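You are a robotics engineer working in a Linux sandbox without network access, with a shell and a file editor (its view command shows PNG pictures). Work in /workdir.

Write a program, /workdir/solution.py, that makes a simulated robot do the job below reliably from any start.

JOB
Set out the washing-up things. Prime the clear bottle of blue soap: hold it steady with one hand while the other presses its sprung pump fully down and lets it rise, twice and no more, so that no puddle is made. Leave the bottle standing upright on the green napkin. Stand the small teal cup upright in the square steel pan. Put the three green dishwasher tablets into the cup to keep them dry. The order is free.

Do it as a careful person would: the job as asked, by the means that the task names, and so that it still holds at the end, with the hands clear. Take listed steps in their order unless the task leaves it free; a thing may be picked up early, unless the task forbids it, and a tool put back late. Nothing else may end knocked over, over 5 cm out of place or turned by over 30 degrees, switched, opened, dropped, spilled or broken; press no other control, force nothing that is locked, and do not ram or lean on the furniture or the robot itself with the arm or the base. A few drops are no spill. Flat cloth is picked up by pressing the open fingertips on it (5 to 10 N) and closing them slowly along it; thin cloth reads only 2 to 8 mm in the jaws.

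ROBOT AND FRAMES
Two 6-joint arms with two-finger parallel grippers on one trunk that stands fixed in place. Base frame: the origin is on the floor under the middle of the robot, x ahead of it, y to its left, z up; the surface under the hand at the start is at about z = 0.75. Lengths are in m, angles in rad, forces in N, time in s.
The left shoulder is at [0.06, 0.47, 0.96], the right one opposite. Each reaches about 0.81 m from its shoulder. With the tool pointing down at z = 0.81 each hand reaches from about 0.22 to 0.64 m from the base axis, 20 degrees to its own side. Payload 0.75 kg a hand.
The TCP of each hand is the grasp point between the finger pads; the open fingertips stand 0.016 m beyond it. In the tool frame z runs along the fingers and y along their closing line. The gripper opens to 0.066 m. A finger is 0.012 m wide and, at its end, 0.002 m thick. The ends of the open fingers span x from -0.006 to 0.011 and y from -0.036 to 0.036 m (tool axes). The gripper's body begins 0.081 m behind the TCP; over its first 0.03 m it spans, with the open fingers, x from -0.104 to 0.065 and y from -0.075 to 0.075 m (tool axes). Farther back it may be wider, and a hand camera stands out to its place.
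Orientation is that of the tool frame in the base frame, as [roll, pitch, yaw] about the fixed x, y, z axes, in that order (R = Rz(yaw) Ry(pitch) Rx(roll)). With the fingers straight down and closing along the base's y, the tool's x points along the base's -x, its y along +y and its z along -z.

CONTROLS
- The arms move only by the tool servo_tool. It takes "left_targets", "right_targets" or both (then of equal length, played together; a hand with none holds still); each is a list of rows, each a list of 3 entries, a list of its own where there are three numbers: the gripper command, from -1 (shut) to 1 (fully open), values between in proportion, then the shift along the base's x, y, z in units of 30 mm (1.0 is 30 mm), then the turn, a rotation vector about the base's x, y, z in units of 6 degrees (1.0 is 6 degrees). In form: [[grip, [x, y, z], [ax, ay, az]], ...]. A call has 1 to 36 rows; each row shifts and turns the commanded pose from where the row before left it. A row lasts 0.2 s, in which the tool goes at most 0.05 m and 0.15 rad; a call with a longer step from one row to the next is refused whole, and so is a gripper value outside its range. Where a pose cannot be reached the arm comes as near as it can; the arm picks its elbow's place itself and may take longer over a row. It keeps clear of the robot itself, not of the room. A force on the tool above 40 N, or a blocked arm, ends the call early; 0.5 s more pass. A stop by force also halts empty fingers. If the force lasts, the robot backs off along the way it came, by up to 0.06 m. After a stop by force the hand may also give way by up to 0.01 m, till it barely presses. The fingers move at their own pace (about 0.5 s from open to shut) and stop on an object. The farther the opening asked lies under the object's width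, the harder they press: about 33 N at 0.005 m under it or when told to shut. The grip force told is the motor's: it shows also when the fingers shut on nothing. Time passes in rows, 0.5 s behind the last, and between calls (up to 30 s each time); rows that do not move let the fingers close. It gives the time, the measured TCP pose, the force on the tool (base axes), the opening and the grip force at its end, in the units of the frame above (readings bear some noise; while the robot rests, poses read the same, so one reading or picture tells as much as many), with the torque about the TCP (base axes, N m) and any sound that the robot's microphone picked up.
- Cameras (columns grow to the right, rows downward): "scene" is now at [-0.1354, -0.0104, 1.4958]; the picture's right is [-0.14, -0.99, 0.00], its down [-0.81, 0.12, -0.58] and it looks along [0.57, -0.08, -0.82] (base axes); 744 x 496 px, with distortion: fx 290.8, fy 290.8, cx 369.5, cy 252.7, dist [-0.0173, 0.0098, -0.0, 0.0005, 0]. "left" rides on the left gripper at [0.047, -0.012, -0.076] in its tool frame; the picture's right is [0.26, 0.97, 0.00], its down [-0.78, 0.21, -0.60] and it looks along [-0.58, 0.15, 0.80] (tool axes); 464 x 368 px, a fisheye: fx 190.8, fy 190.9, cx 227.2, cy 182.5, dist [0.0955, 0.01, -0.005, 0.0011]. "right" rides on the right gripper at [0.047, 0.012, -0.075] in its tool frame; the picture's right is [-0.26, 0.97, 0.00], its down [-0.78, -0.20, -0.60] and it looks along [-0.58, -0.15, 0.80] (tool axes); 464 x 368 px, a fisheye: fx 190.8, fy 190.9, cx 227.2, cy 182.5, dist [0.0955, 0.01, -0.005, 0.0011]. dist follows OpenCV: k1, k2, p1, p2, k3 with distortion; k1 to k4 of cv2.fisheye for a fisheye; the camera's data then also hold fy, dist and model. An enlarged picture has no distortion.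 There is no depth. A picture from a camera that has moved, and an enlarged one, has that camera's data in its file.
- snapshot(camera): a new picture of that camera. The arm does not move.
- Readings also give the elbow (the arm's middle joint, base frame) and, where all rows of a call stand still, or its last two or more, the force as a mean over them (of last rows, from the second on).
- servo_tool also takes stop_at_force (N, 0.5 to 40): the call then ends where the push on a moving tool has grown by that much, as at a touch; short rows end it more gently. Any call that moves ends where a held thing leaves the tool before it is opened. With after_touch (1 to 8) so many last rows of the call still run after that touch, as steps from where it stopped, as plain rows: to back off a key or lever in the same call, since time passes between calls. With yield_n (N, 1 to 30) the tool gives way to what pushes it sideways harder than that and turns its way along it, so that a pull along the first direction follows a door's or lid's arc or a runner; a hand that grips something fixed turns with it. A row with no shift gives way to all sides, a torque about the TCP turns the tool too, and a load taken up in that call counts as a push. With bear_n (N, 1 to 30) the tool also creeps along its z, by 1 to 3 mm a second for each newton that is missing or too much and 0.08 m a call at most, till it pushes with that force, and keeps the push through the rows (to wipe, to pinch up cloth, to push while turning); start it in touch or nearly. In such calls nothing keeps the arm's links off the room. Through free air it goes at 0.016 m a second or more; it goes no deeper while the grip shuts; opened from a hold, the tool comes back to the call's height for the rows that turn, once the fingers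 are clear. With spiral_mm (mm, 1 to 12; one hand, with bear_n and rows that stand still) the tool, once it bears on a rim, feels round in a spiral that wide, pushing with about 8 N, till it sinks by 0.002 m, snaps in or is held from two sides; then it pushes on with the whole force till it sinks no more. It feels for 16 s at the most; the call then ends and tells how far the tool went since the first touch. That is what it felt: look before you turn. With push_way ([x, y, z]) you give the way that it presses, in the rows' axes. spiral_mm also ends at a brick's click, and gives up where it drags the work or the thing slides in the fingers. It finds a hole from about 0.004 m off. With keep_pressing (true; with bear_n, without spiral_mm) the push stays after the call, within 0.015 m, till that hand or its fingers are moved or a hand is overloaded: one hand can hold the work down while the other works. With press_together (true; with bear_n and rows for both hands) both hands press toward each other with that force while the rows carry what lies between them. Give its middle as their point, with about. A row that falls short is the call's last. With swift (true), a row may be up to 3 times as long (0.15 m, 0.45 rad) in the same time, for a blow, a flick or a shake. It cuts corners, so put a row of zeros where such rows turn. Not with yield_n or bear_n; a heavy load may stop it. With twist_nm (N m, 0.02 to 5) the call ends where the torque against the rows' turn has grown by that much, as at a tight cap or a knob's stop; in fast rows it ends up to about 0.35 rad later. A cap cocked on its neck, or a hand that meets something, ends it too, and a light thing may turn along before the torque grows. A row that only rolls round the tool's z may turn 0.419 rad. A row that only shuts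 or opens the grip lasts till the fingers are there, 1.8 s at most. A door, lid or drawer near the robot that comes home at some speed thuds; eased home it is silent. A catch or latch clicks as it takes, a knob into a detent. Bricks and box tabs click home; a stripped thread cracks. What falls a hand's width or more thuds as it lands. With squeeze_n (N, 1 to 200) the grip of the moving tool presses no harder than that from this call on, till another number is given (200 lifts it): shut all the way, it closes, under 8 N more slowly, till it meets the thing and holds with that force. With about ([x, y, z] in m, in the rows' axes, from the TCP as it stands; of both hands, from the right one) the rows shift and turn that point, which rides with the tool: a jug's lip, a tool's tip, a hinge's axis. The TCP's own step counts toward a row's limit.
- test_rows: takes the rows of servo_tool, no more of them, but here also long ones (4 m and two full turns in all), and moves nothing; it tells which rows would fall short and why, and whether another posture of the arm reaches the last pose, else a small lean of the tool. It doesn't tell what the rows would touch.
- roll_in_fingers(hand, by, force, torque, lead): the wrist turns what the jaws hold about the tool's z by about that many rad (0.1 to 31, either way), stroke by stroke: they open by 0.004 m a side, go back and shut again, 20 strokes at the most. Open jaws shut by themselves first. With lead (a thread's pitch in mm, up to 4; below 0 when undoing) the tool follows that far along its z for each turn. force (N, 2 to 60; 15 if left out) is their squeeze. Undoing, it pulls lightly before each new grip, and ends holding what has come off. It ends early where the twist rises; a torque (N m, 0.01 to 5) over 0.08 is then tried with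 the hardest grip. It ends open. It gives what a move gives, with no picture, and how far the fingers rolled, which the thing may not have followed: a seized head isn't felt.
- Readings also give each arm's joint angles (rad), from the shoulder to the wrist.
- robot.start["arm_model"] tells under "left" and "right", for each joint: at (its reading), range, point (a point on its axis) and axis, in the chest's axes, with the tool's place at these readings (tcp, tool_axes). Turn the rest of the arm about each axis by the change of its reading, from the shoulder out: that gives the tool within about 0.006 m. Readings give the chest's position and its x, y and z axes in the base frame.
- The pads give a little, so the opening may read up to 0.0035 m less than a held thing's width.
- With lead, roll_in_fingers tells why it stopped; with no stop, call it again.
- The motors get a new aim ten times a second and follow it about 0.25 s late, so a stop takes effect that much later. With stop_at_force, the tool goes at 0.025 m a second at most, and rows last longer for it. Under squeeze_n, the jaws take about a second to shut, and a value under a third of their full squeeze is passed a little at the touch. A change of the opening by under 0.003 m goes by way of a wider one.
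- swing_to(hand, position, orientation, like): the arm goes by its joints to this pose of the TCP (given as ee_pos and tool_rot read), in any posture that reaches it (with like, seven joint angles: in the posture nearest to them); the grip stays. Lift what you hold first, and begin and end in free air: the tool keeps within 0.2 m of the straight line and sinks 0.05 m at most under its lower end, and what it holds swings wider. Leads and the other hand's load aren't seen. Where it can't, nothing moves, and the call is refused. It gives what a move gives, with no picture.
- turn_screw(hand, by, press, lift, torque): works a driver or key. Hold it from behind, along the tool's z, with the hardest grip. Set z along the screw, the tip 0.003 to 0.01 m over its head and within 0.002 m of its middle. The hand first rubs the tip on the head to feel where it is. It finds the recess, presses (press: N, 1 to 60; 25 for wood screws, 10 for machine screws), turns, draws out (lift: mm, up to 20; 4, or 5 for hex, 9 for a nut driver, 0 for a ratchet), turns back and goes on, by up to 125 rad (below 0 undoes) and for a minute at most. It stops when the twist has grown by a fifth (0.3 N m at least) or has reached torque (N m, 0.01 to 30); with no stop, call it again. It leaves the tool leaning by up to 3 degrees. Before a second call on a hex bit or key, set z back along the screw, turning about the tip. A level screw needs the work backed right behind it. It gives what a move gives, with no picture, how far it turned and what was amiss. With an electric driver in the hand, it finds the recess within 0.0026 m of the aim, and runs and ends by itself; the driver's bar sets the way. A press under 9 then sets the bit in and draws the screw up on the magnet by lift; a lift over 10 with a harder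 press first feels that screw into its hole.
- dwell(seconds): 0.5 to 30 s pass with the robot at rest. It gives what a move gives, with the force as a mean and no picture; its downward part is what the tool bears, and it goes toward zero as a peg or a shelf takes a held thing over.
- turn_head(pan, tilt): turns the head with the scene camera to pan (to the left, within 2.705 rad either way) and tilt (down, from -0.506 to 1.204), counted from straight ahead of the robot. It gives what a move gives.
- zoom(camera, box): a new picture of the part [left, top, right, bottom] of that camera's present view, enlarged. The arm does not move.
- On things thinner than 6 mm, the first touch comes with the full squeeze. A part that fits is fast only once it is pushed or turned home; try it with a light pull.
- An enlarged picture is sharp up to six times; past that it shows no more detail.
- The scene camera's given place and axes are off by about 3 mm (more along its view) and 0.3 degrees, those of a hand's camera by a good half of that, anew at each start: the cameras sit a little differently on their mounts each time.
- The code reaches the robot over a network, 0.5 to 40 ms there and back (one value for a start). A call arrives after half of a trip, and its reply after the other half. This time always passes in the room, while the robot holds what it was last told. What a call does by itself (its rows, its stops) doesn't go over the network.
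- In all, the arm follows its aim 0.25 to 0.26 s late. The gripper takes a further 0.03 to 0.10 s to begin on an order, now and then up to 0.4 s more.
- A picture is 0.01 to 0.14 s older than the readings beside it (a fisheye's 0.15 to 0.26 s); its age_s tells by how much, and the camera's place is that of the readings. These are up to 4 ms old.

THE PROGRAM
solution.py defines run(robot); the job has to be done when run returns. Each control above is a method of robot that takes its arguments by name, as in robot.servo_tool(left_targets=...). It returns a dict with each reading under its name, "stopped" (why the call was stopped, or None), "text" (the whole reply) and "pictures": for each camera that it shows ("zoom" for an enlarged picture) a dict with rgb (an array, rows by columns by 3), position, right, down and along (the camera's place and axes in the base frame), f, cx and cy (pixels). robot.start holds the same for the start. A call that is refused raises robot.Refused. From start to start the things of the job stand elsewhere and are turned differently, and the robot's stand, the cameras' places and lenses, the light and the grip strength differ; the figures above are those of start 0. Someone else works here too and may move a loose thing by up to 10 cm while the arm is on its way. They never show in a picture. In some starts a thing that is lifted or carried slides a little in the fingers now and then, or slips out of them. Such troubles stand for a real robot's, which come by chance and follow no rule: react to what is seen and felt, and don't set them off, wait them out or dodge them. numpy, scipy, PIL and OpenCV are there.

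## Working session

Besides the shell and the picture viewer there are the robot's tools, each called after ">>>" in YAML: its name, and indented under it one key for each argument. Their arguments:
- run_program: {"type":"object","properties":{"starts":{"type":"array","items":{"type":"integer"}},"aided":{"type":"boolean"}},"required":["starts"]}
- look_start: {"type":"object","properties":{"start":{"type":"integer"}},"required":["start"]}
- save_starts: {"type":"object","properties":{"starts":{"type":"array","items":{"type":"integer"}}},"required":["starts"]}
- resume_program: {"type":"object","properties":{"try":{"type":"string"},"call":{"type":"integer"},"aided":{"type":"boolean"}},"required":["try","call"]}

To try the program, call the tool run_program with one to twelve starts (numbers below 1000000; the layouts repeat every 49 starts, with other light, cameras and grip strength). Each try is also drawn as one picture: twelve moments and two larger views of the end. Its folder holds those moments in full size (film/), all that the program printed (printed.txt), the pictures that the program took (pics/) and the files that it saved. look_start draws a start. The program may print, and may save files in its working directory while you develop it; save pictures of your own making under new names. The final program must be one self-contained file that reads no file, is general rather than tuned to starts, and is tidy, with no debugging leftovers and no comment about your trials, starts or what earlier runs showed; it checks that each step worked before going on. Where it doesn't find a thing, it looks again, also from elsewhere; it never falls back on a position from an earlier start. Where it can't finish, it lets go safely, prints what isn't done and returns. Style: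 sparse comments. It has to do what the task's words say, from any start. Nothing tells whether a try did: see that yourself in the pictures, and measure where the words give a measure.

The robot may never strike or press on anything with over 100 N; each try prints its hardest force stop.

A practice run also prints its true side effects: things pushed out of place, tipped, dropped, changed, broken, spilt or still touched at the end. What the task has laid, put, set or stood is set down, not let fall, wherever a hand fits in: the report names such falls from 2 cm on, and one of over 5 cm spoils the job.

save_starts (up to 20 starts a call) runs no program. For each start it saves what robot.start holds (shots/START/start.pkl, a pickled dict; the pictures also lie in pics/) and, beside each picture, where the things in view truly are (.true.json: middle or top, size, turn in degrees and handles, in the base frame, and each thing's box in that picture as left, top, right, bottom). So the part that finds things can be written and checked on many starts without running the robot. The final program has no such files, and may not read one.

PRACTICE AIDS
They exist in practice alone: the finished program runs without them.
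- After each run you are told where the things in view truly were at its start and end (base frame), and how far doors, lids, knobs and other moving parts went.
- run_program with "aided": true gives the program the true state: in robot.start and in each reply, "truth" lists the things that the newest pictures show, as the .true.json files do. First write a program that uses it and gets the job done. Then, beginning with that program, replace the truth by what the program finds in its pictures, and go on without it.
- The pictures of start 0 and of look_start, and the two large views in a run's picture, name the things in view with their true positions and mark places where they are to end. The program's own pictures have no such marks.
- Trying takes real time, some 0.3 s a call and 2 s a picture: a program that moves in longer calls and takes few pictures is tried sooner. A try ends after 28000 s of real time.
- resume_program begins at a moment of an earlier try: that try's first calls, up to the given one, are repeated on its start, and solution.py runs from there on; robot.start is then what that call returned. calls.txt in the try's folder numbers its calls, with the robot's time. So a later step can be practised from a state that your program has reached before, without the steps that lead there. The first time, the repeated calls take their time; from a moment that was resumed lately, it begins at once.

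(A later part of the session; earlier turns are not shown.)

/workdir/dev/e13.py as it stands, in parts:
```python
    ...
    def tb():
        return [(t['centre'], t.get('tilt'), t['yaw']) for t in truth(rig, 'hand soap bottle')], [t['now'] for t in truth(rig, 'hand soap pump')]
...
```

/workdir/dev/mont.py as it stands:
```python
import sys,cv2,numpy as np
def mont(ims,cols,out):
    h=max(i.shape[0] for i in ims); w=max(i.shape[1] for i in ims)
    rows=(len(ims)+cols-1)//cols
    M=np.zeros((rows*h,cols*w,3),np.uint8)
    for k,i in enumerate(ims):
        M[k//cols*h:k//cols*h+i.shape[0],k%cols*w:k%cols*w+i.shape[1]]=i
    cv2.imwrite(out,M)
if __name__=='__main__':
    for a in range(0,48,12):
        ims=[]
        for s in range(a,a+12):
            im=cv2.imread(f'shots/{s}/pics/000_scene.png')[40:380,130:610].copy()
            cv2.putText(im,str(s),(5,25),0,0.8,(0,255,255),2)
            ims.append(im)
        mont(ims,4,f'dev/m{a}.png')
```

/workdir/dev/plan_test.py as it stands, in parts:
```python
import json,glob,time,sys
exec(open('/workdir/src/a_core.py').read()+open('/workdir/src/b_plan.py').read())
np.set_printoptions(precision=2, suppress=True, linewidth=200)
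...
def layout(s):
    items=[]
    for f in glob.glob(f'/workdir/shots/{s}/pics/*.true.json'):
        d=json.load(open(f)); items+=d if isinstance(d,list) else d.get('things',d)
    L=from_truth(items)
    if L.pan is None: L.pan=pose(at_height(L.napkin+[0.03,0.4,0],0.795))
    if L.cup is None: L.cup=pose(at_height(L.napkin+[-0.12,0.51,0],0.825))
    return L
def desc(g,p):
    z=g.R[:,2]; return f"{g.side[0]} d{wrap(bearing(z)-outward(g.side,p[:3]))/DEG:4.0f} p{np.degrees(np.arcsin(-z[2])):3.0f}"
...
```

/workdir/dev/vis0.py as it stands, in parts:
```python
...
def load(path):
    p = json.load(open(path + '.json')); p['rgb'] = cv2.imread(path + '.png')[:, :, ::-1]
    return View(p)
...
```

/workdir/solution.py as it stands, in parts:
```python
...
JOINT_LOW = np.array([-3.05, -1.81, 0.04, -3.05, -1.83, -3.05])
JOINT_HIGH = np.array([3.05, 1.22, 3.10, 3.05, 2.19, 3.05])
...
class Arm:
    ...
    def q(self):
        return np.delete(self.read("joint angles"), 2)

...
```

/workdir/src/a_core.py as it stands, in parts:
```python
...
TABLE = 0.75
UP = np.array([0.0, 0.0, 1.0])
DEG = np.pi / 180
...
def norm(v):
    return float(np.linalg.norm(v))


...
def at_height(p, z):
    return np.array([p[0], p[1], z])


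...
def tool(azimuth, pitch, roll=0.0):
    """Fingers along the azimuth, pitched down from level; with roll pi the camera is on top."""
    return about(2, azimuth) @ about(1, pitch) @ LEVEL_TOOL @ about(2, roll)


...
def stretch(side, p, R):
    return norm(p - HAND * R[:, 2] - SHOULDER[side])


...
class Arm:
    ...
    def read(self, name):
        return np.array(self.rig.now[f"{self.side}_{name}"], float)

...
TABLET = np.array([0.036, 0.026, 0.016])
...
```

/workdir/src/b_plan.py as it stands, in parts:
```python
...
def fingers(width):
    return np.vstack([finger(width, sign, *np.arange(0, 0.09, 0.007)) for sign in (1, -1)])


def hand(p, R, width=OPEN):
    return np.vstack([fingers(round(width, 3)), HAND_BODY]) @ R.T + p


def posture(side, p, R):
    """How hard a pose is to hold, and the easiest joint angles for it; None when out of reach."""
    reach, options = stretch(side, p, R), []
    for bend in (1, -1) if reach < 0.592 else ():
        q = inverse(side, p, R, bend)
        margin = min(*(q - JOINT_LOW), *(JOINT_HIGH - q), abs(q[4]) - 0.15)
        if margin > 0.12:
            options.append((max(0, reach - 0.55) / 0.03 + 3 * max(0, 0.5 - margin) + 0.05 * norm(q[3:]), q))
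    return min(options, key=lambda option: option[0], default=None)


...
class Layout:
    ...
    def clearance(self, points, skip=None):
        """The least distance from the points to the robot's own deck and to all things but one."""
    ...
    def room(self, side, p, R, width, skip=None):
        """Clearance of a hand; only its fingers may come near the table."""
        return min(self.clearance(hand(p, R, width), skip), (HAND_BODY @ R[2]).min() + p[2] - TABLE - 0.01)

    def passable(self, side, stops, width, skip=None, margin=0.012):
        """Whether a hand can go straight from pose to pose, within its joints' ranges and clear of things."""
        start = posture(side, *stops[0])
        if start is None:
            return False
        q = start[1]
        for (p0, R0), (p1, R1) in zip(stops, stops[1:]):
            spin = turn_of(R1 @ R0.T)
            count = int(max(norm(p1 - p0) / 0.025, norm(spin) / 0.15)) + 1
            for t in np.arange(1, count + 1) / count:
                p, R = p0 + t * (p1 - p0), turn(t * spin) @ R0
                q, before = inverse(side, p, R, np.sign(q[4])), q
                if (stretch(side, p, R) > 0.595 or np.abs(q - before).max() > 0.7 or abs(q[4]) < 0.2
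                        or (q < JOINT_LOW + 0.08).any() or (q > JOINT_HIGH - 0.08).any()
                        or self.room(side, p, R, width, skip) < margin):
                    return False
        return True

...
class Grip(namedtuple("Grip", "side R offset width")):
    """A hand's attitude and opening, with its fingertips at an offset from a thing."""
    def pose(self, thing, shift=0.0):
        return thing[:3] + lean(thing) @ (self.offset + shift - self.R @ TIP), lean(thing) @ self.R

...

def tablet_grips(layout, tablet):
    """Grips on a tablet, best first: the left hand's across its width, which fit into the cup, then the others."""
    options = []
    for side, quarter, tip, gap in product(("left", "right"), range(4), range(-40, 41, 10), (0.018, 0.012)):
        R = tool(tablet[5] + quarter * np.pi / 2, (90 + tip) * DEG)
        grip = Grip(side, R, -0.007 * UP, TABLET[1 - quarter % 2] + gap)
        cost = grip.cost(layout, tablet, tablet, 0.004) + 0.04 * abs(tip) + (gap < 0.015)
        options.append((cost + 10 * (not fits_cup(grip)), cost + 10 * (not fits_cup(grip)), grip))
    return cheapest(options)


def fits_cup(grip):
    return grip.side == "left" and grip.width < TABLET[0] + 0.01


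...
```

View /workdir/start0/pics/000_scene.png

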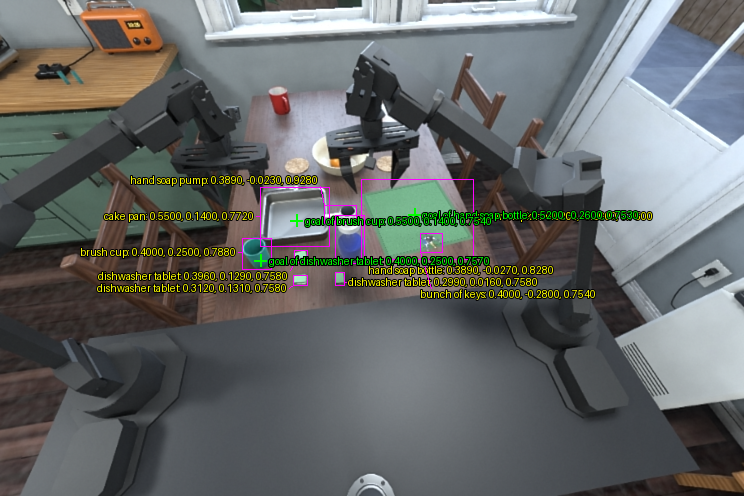

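```bash
cd /workdir; cat dev/show.py; cat dev/vis0.py | head -80; ls runs/004_start0 runs/004_start0/pics runs/007_start0/pics | head -80; cat shots/0/pics/000_scene.true.json | head -c 3500
```

```text
import sys,glob,cv2,numpy as np,os
sys.path.insert(0,'/workdir/dev')
from mont import mont
# show.py run cols width pattern...
run=glob.glob(f'/workdir/runs/{sys.argv[1]}*')[0]; cols=int(sys.argv[2]); W=int(sys.argv[3])
fs=[]
for pat in sys.argv[4:]: fs+=sorted(glob.glob(f'{run}/{pat}'))
ims=[]
for f in fs:
    im=cv2.imread(f); s=W/im.shape[1]; im=cv2.resize(im,None,fx=s,fy=s,interpolation=cv2.INTER_AREA if s<1 else cv2.INTER_CUBIC)
    cv2.putText(im,os.path.basename(f)[:-4],(4,14),0,0.5,(0,255,255),1); ims.append(im)
mont(ims,cols,'/workdir/dev/v.png'); print(len(ims))
import numpy as np, cv2, json, pickle
from scipy.spatial.transform import Rotation as Rot
from scipy.ndimage import map_coordinates
from scipy.optimize import least_squares

class View:
    def __init__(s, pic):
        s.rgb = np.asarray(pic['rgb']); s.pos = np.array(pic['position'], float)
        u, _, v = np.linalg.svd(np.column_stack([pic['right'], pic['down'], pic['along']]))
        s.R = u @ v
        s.f = np.array([pic['f'], pic.get('fy', pic['f'])]); s.c = np.array([pic['cx'], pic['cy']])
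        s.k = pic.get('dist'); s.model = pic.get('model')
    def project(s, X):
        x, y, z = ((np.atleast_2d(X) - s.pos) @ s.R).T
        if s.model == 'fisheye':
            r = np.hypot(x, y) + 1e-12; t = np.arctan2(r, z); k = s.k
            g = t * (1 + k[0] * t**2 + k[1] * t**4 + k[2] * t**6 + k[3] * t**8) / r
        else:
            g = 1 / z
            if s.model:
                r2 = (x * x + y * y) * g * g
                g = g * (1 + s.k[0] * r2 + s.k[1] * r2**2)
        return np.column_stack([x * g, y * g]) * s.f + s.c
def load(path):
    p = json.load(open(path + '.json')); p['rgb'] = cv2.imread(path + '.png')[:, :, ::-1]
    return View(p)
def ring(r, z, n=48):
    a = np.arange(n) * 2 * np.pi / n
    return np.column_stack([r * np.cos(a), r * np.sin(a), np.full(n, z)])
def rrect(a, b, r, z, n=5):
    out = []
    for k, (sx, sy) in enumerate(((1, 1), (-1, 1), (-1, -1), (1, -1))):
        t = (k + np.linspace(0, 1, n)) * np.pi / 2
        out.append(np.column_stack([sx * (a - r) + r * np.cos(t), sy * (b - r) + r * np.sin(t), np.full(n, z)]))
    return np.vstack(out)
def draw(im, v, P, col=(0, 0, 255), s=1, hull=True):
    uv = (v.project(P) + 0.5) * s - 0.5
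    if hull: uv = cv2.convexHull(uv.astype(np.float32))[:, 0]
    cv2.polylines(im, [np.round(uv * 16).astype(np.int32)], True, col, 1, cv2.LINE_AA, 4)

def feature(v, name):
    r, g, b = np.moveaxis(v.rgb.astype(np.float32), 2, 0)
    s = r + g + b + 30
    F = {'white': lambda: np.log(np.minimum(np.minimum(r, g), b) + 20) * 0.5,
         'black': lambda: -np.log(np.maximum(np.maximum(r, g), b) + 20) * 0.5,
         'blue': lambda: 2 * (b - np.maximum(r, g)) / s,
         'teal': lambda: (g + b - 2 * r) / s,
         'green': lambda: 2 * (2 * g - r - b) / s}[name]()
    return cv2.GaussianBlur(F, (0, 0), 0.8)

def contour(uv, gap):
    a = cv2.convexHull(uv.astype(np.float32), returnPoints=False).ravel()
    b = np.roll(a, -1)
    e = uv[b] - uv[a]; L = np.hypot(*e.T) + 1e-9
    end = np.cumsum(L)
    s = np.arange(gap / 2, end[-1], gap)
    k = np.searchsorted(end, s)
    t = (1 - (end[k] - s) / L[k])[:, None]
    n = e[k][:, ::-1] * [1, -1] / L[k, None]
    p = uv[a[k]] + t * e[k]
    n *= np.sign(np.sum((p - uv[a].mean(0)) * n))
    return a[k], b[k], t, p, n

def sample(F, p):
    return map_coordinates(F, [p[..., 1], p[..., 0]], order=1, mode='nearest')

def edges(F, p, n, reach, least=0.04):
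    off = np.arange(-reach - 1.5, reach + 1.6, 0.5)
    line = p[:, None] + off[:, None] * n[:, None]
    side = (n[:, ::-1] * [1.5, -1.5])[:, None]
    prof = (sample(F, line) + sample(F, line + side) + sample(F, line - side)) / 3
    step = prof[:, :-4] - prof[:, 4:]
    off = off[2:-2]
    peak = (step[:, 1:-1] >= step[:, :-2]) & (step[:, 1:-1] > step[:, 2:])
    score = np.where(peak, step[:, 1:-1], 0) * np.exp(-0.5 * (off[1:-1] / reach) ** 2)
    k = score.argmax(1) + 1
    i = np.arange(len(p))
    l, m, r = step[i, k - 1], step[i, k], step[i, k + 1]
    d = off[k] + 0.25 * (l - r) / np.minimum(l - 2 * m + r, -1e-9)
    return d, (score.max(1) > 0) & (m > least)
runs/004_start0:
calls.txt
film
film.png
pics
printed.txt
solution.py

runs/004_start0/pics:
000_left.json
000_left.png
000_right.json
000_right.png
000_scene.json
000_scene.png
002_scene.json
002_scene.png
003_zoom.json
003_zoom.png
004_zoom.json
004_zoom.png
005_zoom.json
005_zoom.png
006_zoom.json
006_zoom.png

runs/007_start0/pics:
000_left.json
000_left.png
000_right.json
000_right.png
000_scene.json
000_scene.png
006_right.json
006_right.png
007_zoom.json
007_zoom.png
009_right.json
009_right.png
010_zoom.json
010_zoom.png
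012_right.json
012_right.png
013_zoom.json
013_zoom.png
014_zoom.json
014_zoom.png
019_right.json
019_right.png
020_zoom.json
020_zoom.png
022_right.json
022_right.png
023_zoom.json
023_zoom.png
025_right.json
025_right.png
026_zoom.json
026_zoom.png
027_zoom.json
027_zoom.png
{"time_s": 0.0, "things": [{"name": "hand soap bottle", "centre": [0.389, -0.027, 0.828], "size": [0.078, 0.078, 0.157], "yaw": 178.0, "tilt": 0, "foot_top_z": [0.75, 0.907], "box": [335, 215, 364, 263]}, {"name": "hand soap pump", "centre": [0.389, -0.023, 0.928], "handles": [[0.389, -0.027, 0.944]], "moves": "slides", "axis": [0.0, 0.0, -1.0], "now": -0.0, "shut_open": [0.0, 0.013], "box": [324, 205, 356, 223]}, {"name": "green napkin", "centre": [0.52, -0.26, 0.75], "corners": [[0.392, -0.43, 0.75], [0.689, -0.388, 0.75], [0.647, -0.091, 0.75], [0.35, -0.133, 0.75]], "top_z": 0.753, "own_corners": [[0.647, -0.091, 0.75], [0.35, -0.133, 0.75], [0.392, -0.43, 0.75], [0.689, -0.388, 0.75]], "lies_open": 1.0, "box": [361, 179, 473, 259]}, {"name": "brush cup", "centre": [0.4, 0.25, 0.788], "size": [0.064, 0.061, 0.075], "yaw": 180.0, "tilt": 0, "foot_top_z": [0.75, 0.825], "box": [242, 238, 271, 269]}, {"name": "cakepan", "top": [0.55, 0.14, 0.754], "size": [0.194, 0.194], "yaw": 180.0}, {"name": "dishwasher tablet", "centre": [0.396, 0.129, 0.758], "size": [0.036, 0.026, 0.016], "yaw": -81.0, "tilt": 0, "foot_top_z": [0.75, 0.766], "box": [294, 250, 307, 262]}, {"name": "dishwasher tablet", "centre": [0.312, 0.131, 0.758], "size": [0.036, 0.026, 0.016], "yaw": -93.0, "tilt": 0, "foot_top_z": [0.75, 0.766], "box": [293, 275, 307, 285]}, {"name": "dishwasher tablet", "centre": [0.299, 0.016, 0.758], "size": [0.036, 0.026, 0.016], "yaw": -5.0, "tilt": 0, "foot_top_z": [0.75, 0.766], "box": [335, 272,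 344, 285]}, {"name": "cake pan", "centre": [0.55, 0.14, 0.772], "size": [0.2, 0.2, 0.045], "yaw": 180.0, "tilt": 0, "foot_top_z": [0.75, 0.795], "box": [260, 187, 329, 246]}, {"name": "bunch of keys", "centre": [0.4, -0.28, 0.754], "size": [0.07, 0.064, 0.007], "yaw": -150.0, "tilt": 4, "foot_top_z": [0.748, 0.76], "box": [420, 233, 442, 252]}]}
```

```bash
cd /workdir; python - <<'EOF'
import re
s=open('src/b_plan.py').read()
old=s[s.index('def tablet_grips'):s.index('def fits_cup')]
new='''def tablet_grips(layout, tablet):
    """Costs and grips for a tablet; the jaws square up one that they take a little askew."""
    options = []
    for side, quarter, askew, tip, gap in product(("left", "right"), range(4), (0, 15, -15), range(-40, 41, 10),
                                                  (0.018, 0.012)):
        R = tool(tablet[5] + (90 * quarter + askew) * DEG, (90 + tip) * DEG)
        grip = Grip(side, R, -0.007 * UP, TABLET[1 - quarter % 2] + gap + 0.004 * bool(askew))
        cost = grip.cost(layout, tablet, tablet, 0.004) + 0.04 * abs(tip) + 0.1 * abs(askew) + (gap < 0.015)
        options.append((cost, grip))
    return [option for option in options if np.isfinite(option[0])]


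'''
s=s.replace(old,new)
s=s.replace('''    return grip.side == "left" and grip.width < TABLET[0] + 0.01
''','''    return grip.side == "left" and grip.width < TABLET[0] + 0.0125
''')
open('src/b_plan.py','w').write(s)
EOF
cat > dev/plan2.py <<'EOF'
exec(open('/workdir/dev/plan_test.py').read().split("if __name__")[0])
for s in range(49):
    L=layout(s); L.bottle=pose(at_height(L.napkin,0.897)); tb=[]; t0=time.time()
    while L.tablets:
        o=[(c+10*(not fits_cup(g)),g,i) for i,t in enumerate(L.tablets) for c,g in tablet_grips(L,t)]
        if not o: tb.append('NONE'); break
        cst,g,i=min(o,key=lambda a:a[0]); tb.append(f'{cst:.1f}'+(desc(g,L.tablets[i])+' w%.0f'%(g.width*1e3) if cst>2 else '')); L.tablets.pop(i)
    print(s,tb,'%.1f'%(time.time()-t0))
EOF
python dev/plan2.py
```

```text
0 ['0.1', '0.3', '1.0'] 1.0
1 ['0.1', '0.1', '0.8'] 0.9
2 ['0.1', '0.1', '1.5'] 0.9
3 ['0.1', '0.2', '11.7r d  -3 p 70 w44'] 0.5
4 ['0.1', '1.0', '1.6'] 0.7
5 ['0.1', '0.2', '0.4'] 0.7
6 ['0.0', '0.0', 'NONE'] 0.5
7 ['0.1', '2.1l d  57 p 80 w48', '2.2l d -57 p 70 w44'] 0.8
8 ['1.5', '1.5', '1.0'] 0.6
9 ['0.3', '0.4', '1.1'] 0.7
10 ['0.1', '0.4', '0.9'] 0.7
11 ['0.1', '0.4', '1.6'] 0.8
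12 ['0.1', '0.3', '1.1'] 0.9
13 ['0.1', '0.2', '0.1'] 0.8
14 ['0.1', '0.0', '2.1l d   7 p 80 w48'] 0.7
15 ['0.1', '0.3', '1.2'] 0.8
16 ['0.0', '0.1', '0.1'] 0.9
17 ['0.0', '0.2', '1.1'] 0.9
18 ['0.1', '0.6', '1.4'] 0.7
19 ['0.1', '0.1', '0.9'] 0.7
20 ['0.3', '1.0', '1.3'] 0.6
21 ['0.1', '0.5', '0.8'] 0.5
22 ['0.1', '0.1', '2.7l d  18 p 80 w48'] 0.5
23 ['0.1', '0.1', '2.5l d  82 p 70 w48'] 0.6
24 ['0.0', '0.1', '0.2'] 0.6
25 ['0.1', '0.1', '0.1'] 0.5
26 ['0.4', '2.7l d  72 p 70 w48', 'NONE'] 0.3
27 ['0.1', '0.1', '2.0'] 0.5
28 ['0.1', '0.1', '0.6'] 0.5
29 ['0.0', '0.7', '1.9'] 0.6
30 ['0.0', '0.0', '0.4'] 0.5
31 ['0.1', '0.1', '0.1'] 0.5
32 ['0.0', '0.1', '0.3'] 0.5
33 ['0.2', '0.3', '2.0'] 0.5
34 ['0.0', '0.5', '1.1'] 0.5
35 ['0.1', '0.1', '1.9'] 0.4
36 ['0.1', '0.1', '1.7'] 0.5
37 ['0.3', '2.0', '2.3l d -18 p 70 w48'] 0.4
38 ['0.1', '0.1', '0.7'] 0.5
39 ['0.1', '1.6', '2.0'] 0.5
40 ['0.1', '0.1', '0.2'] 0.4
41 ['0.0', '0.1', '1.5'] 0.5
42 ['0.3', '0.4', '0.4'] 0.4
43 ['1.2', '1.4', '2.7l d -18 p 60 w48'] 0.4
44 ['1.3', '1.3', '2.9l d  41 p 60 w44'] 0.4
45 ['0.1', '0.1', '1.2'] 0.5
46 ['0.0', '2.2l d   7 p 70 w44', '4.5l d -30 p 50 w44'] 0.3
47 ['0.0', '0.4', '1.1'] 0.5
48 ['0.1', '0.2', '1.1'] 0.5
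```

```bash
cd /workdir; cat > dev/plan3.py <<'EOF'
exec(open('/workdir/dev/plan_test.py').read().split("if __name__")[0])
for s in (6,26):
    L=layout(s); L.bottle=pose(at_height(L.napkin,0.897))
    t=max(L.tablets,key=lambda t:t[0]); print(s,t,L.pan)
    for side, quarter, askew, tip in product(("left","right"), range(4), (0,15,-15,30,-30), range(-50,51,10)):
        R = tool(t[5] + (90 * quarter + askew) * DEG, (90 + tip) * DEG)
        g = Grip(side, R, -0.007 * UP, TABLET[1 - quarter % 2] + 0.016)
        p,R=g.pose(t)
        if stretch(side,p,R)<0.598:
            H=hand(p,R,g.width); n=len(fingers(round(g.width,3)))
            print(side,quarter,askew,tip,'stretch %.3f'%stretch(side,p,R),posture(side,p,R) is not None,'fing %.0f body %.0f table %.0f'%(1e3*L.clearance(H[:n],t),1e3*L.clearance(H[n:],t),1e3*(H[n:,2].min()-TABLE)))
EOF
python dev/plan3.py
```

```text
6 [ 0.56  0.05  0.77  0.    0.   -2.74] [0.6  0.19 0.8  0.   0.   0.  ]
left 0 -15 30 stretch 0.587 False fing 0 body 31 table 39
left 0 -15 40 stretch 0.571 False fing 0 body 21 table 14
left 0 -15 50 stretch 0.560 False fing -1 body 12 table -12
left 0 -30 20 stretch 0.592 False fing -3 body 31 table 63
left 0 -30 30 stretch 0.565 True fing -3 body 25 table 39
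left 0 -30 40 stretch 0.543 True fing -4 body 18 table 14
left 0 -30 50 stretch 0.526 True fing -4 body 5 table -12
left 1 0 -50 stretch 0.520 True fing -5 body -3 table 11
left 1 0 -40 stretch 0.540 True fing -3 body -3 table 28
left 1 0 -30 stretch 0.565 True fing -4 body -1 table 44
left 1 0 -20 stretch 0.594 False fing -1 body 14 table 59
left 1 15 -50 stretch 0.502 False fing -4 body -5 table 11
left 1 15 -40 stretch 0.525 True fing -5 body -3 table 28
left 1 15 -30 stretch 0.554 True fing -5 body -1 table 44
left 1 15 -20 stretch 0.587 False fing -3 body 14 table 59
left 1 -15 -50 stretch 0.550 True fing -4 body 11 table 11
left 1 -15 -40 stretch 0.564 True fing -5 body 12 table 28
left 1 -15 -30 stretch 0.583 False fing -1 body 14 table 44
left 1 30 -50 stretch 0.497 False fing -5 body -4 table 11
left 1 30 -40 stretch 0.521 True fing -4 body -5 table 28
left 1 30 -30 stretch 0.552 True fing -5 body -1 table 44
left 1 30 -20 stretch 0.586 False fing -5 body 14 table 59
left 1 -30 -50 stretch 0.587 False fing -5 body 12 table 11
left 1 -30 -40 stretch 0.595 False fing -5 body 17 table 28
left 2 -15 -50 stretch 0.562 False fing -0 body 22 table 11
left 2 -15 -40 stretch 0.574 False fing -1 body 21 table 28
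left 2 -15 -30 stretch 0.590 False fing 1 body 20 table 44
left 2 -30 -50 stretch 0.529 True fing -4 body 6 table 11
left 2 -30 -40 stretch 0.547 True fing -3 body 5 table 28
left 2 -30 -30 stretch 0.571 True fing -4 body 8 table 44
left 2 -30 -20 stretch 0.598 False fing -2 body 14 table 59
left 3 0 20 stretch 0.588 False fing -5 body 18 table 63
left 3 0 30 stretch 0.559 True fing -3 body -2 table 39
left 3 0 40 stretch 0.535 True fing -4 body -4 table 14
left 3 0 50 stretch 0.517 True fing -5 body -5 table -12
left 3 15 20 stretch 0.580 True fing -5 body 18 table 63
left 3 15 30 stretch 0.548 True fing -5 body 3 table 39
left 3 15 40 stretch 0.520 True fing -3 body -4 table 14
left 3 15 50 stretch 0.498 False fing -4 body -5 table -12
left 3 -15 30 stretch 0.579 False fing -4 body 9 table 39
left 3 -15 40 stretch 0.561 True fing -4 body -4 table 14
left 3 -15 50 stretch 0.548 True fing -5 body -5 table -12
left 3 30 20 stretch 0.578 False fing -4 body 24 table 63
left 3 30 30 stretch 0.545 False fing -5 body 12 table 39
left 3 30 40 stretch 0.516 False fing -5 body 4 table 14
left 3 30 50 stretch 0.493 False fing -4 body -0 table -12
left 3 -30 40 stretch 0.593 False fing -4 body 17 table 14
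left 3 -30 50 stretch 0.586 False fing -5 body -4 table -12
right 0 0 50 stretch 0.580 False fing 9 body 29 table -12
right 0 15 40 stretch 0.588 False fing 16 body 37 table 14
right 0 15 50 stretch 0.565 False fing 18 body 38 table -12
right 0 30 40 stretch 0.587 False fing 21 body 40 table 14
right 0 30 50 stretch 0.564 False fing 21 body 43 table -12
right 2 0 -50 stretch 0.583 False fing 9 body 27 table 11
right 2 15 -50 stretch 0.569 False fing 18 body 35 table 11
right 2 15 -40 stretch 0.594 False fing 14 body 36 table 28
right 2 30 -50 stretch 0.569 False fing 21 body 46 table 11
right 2 30 -40 stretch 0.593 False fing 21 body 44 table 28
26 [ 0.54  0.01  0.77  0.    0.   -1.52] [0.6  0.14 0.8  0.   0.   0.  ]
left 0 0 -50 stretch 0.566 False fing -3 body 1 table 11
left 0 0 -40 stretch 0.580 False fing -4 body 1 table 28
left 0 15 -50 stretch 0.536 True fing -5 body -5 table 11
left 0 15 -40 stretch 0.555 True fing -5 body -4 table 28
left 0 15 -30 stretch 0.580 False fing -5 body -1 table 44
left 0 30 -50 stretch 0.517 False fing -4 body -5 table 11
left 0 30 -40 stretch 0.540 True fing -5 body -3 table 28
left 0 30 -30 stretch 0.569 True fing -5 body -1 table 44
left 1 0 -50 stretch 0.574 False fing -5 body 31 table 11
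left 1 0 -40 stretch 0.586 False fing -5 body 26 table 28
left 1 -15 -50 stretch 0.542 True fing -5 body 13 table 11
left 1 -15 -40 stretch 0.560 True fing -4 body 17 table 28
left 1 -15 -30 stretch 0.584 False fing -5 body 16 table 44
left 1 -30 -50 stretch 0.520 True fing -5 body 10 table 11
left 1 -30 -40 stretch 0.543 True fing -5 body 5 table 28
left 1 -30 -30 stretch 0.571 True fing -4 body 11 table 44
left 2 0 30 stretch 0.594 False fing -4 body 2 table 39
left 2 0 40 stretch 0.576 False fing -5 body 0 table 14
left 2 0 50 stretch 0.564 False fing -5 body -1 table -12
left 2 15 30 stretch 0.575 True fing -5 body -2 table 39
left 2 15 40 stretch 0.551 True fing -5 body -4 table 14
left 2 15 50 stretch 0.532 True fing -4 body -19 table -12
left 2 30 20 stretch 0.595 False fing -5 body 18 table 63
left 2 30 30 stretch 0.562 True fing -4 body 4 table 39
left 2 30 40 stretch 0.535 True fing -5 body -2 table 14
left 2 30 50 stretch 0.512 False fing -5 body -12 table -12
left 3 0 40 stretch 0.583 False fing -5 body 31 table 14
left 3 0 50 stretch 0.572 False fing -5 body 29 table -12
left 3 -15 30 stretch 0.578 False fing -4 body 23 table 39
left 3 -15 40 stretch 0.556 True fing -5 body 6 table 14
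left 3 -15 50 stretch 0.539 True fing -5 body 5 table -12
left 3 -30 20 stretch 0.596 False fing -4 body 34 table 63
left 3 -30 30 stretch 0.565 True fing -5 body 23 table 39
left 3 -30 40 stretch 0.537 True fing -5 body -2 table 14
left 3 -30 50 stretch 0.516 True fing -5 body -8 table -12
right 0 0 40 stretch 0.596 False fing 28 body -8 table 14
right 0 0 50 stretch 0.586 False fing 29 body -18 table -12
right 0 -15 30 stretch 0.590 False fing 24 body 20 table 39
right 0 -15 40 stretch 0.568 True fing 24 body 10 table 14
right 0 -15 50 stretch 0.551 True fing 25 body 8 table -12
right 0 -30 30 stretch 0.575 True fing 19 body 42 table 39
right 0 -30 40 stretch 0.549 True fing 19 body 46 table 14
right 0 -30 50 stretch 0.527 True fing 20 body 47 table -12
right 1 0 -50 stretch 0.572 False fing -5 body 31 table 11
right 1 0 -40 stretch 0.586 False fing -5 body 26 table 28
right 1 15 -50 stretch 0.543 True fing -1 body 35 table 11
right 1 15 -40 stretch 0.563 True fing -3 body 29 table 28
right 1 15 -30 stretch 0.588 False fing -4 body 26 table 44
right 1 30 -50 stretch 0.525 False fing 6 body 38 table 11
right 1 30 -40 stretch 0.549 True fing 2 body 37 table 28
right 1 30 -30 stretch 0.578 True fing 0 body 39 table 44
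right 2 0 -50 stretch 0.588 False fing 29 body 44 table 11
right 2 -15 -50 stretch 0.555 True fing 25 body 45 table 11
right 2 -15 -40 stretch 0.572 False fing 25 body 59 table 28
right 2 -15 -30 stretch 0.595 False fing 24 body 55 table 44
right 2 -30 -50 stretch 0.531 True fing 20 body 50 table 11
right 2 -30 -40 stretch 0.554 True fing 19 body 47 table 28
right 2 -30 -30 stretch 0.582 False fing 18 body 46 table 44
right 3 0 40 stretch 0.583 False fing -5 body 31 table 14
right 3 0 50 stretch 0.569 False fing -5 body 29 table -12
right 3 15 30 stretch 0.583 False fing -3 body 35 table 39
right 3 15 40 stretch 0.558 True fing -2 body 35 table 14
right 3 15 50 stretch 0.539 True fing -2 body 32 table -12
right 3 30 30 stretch 0.571 True fing 1 body 40 table 39
right 3 30 40 stretch 0.543 True fing 5 body 39 table 14
right 3 30 50 stretch 0.521 False fing 7 body 33 table -12
```

```bash
cd /workdir; python - <<'EOF'
s=open('src/b_plan.py').read()
s=s.replace("""        margin = min(*(q - JOINT_LOW), *(JOINT_HIGH - q), abs(q[4]) - 0.15)
        if margin > 0.12:
            options.append((max(0, reach - 0.55) / 0.03 + 3 * max(0, 0.5 - margin) + 0.05 * norm(q[3:]), q))""",
"""        margin = min(*(q - JOINT_LOW), *(JOINT_HIGH - q), abs(q[4]) - 0.25)
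        if margin > 0.02:
            cramp = 3 * max(0, 0.5 - margin) + 30 * max(0, 0.12 - margin)
            options.append((max(0, reach - 0.55) / 0.03 + cramp + 0.05 * norm(q[3:]), q))""")
s=s.replace("p[2] - TABLE - 0.01)","p[2] - TABLE - 0.006)")
s=s.replace("(0, 15, -15), range(-40, 41, 10),\n                                                  (0.018, 0.012)):","(0, 10, -10, 20, -20),\n                                                  range(-40, 41, 10), (0.018, 0.012)):")
s=s.replace("0.1 * abs(askew)","0.15 * abs(askew)")
s=s.replace("(q < JOINT_LOW + 0.08).any() or (q > JOINT_HIGH - 0.08).any()","(q < JOINT_LOW).any() or (q > JOINT_HIGH).any()")
open('src/b_plan.py','w').write(s)
EOF
python dev/plan2.py | grep -E "[lr] d|NONE"; python -c "
import pickle
s=pickle.load(open('/workdir/shots/0/start.pkl','rb'))
for j in s['arm_model']['left']['joints'] if 'joints' in s['arm_model']['left'] else s['arm_model']['left']: print(j)"
```

```text
3 ['0.1', '0.2', '11.7r d  -3 p 70 w44'] 0.7
6 ['0.0', '0.0', '21.5r d  -3 p 50 w48'] 0.6
7 ['0.1', '2.1l d  57 p 80 w48', '2.2l d -57 p 70 w44'] 1.0
14 ['0.1', '0.0', '2.1l d   7 p 80 w48'] 0.9
22 ['0.1', '0.1', '3.0l d  18 p 80 w48'] 0.8
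23 ['0.1', '0.1', '2.5l d  82 p 70 w48'] 1.1
26 ['0.4', '2.7l d  72 p 70 w48', '16.2r d  28 p 50 w48'] 0.4
27 ['0.1', '0.1', '2.3l d   6 p 80 w44'] 0.7
36 ['0.1', '0.1', '2.0l d  28 p 80 w48'] 0.8
37 ['0.3', '2.0', '2.3l d -18 p 70 w48'] 0.7
43 ['1.2', '1.4', '2.8l d -18 p 70 w48'] 0.6
44 ['1.3', '1.3', '2.6l d  41 p 50 w44'] 0.7
46 ['0.2', '2.2l d   7 p 70 w44', '4.2l d -30 p 50 w44'] 0.5
at
range
point
axis
slides
tcp
tool_axes
```

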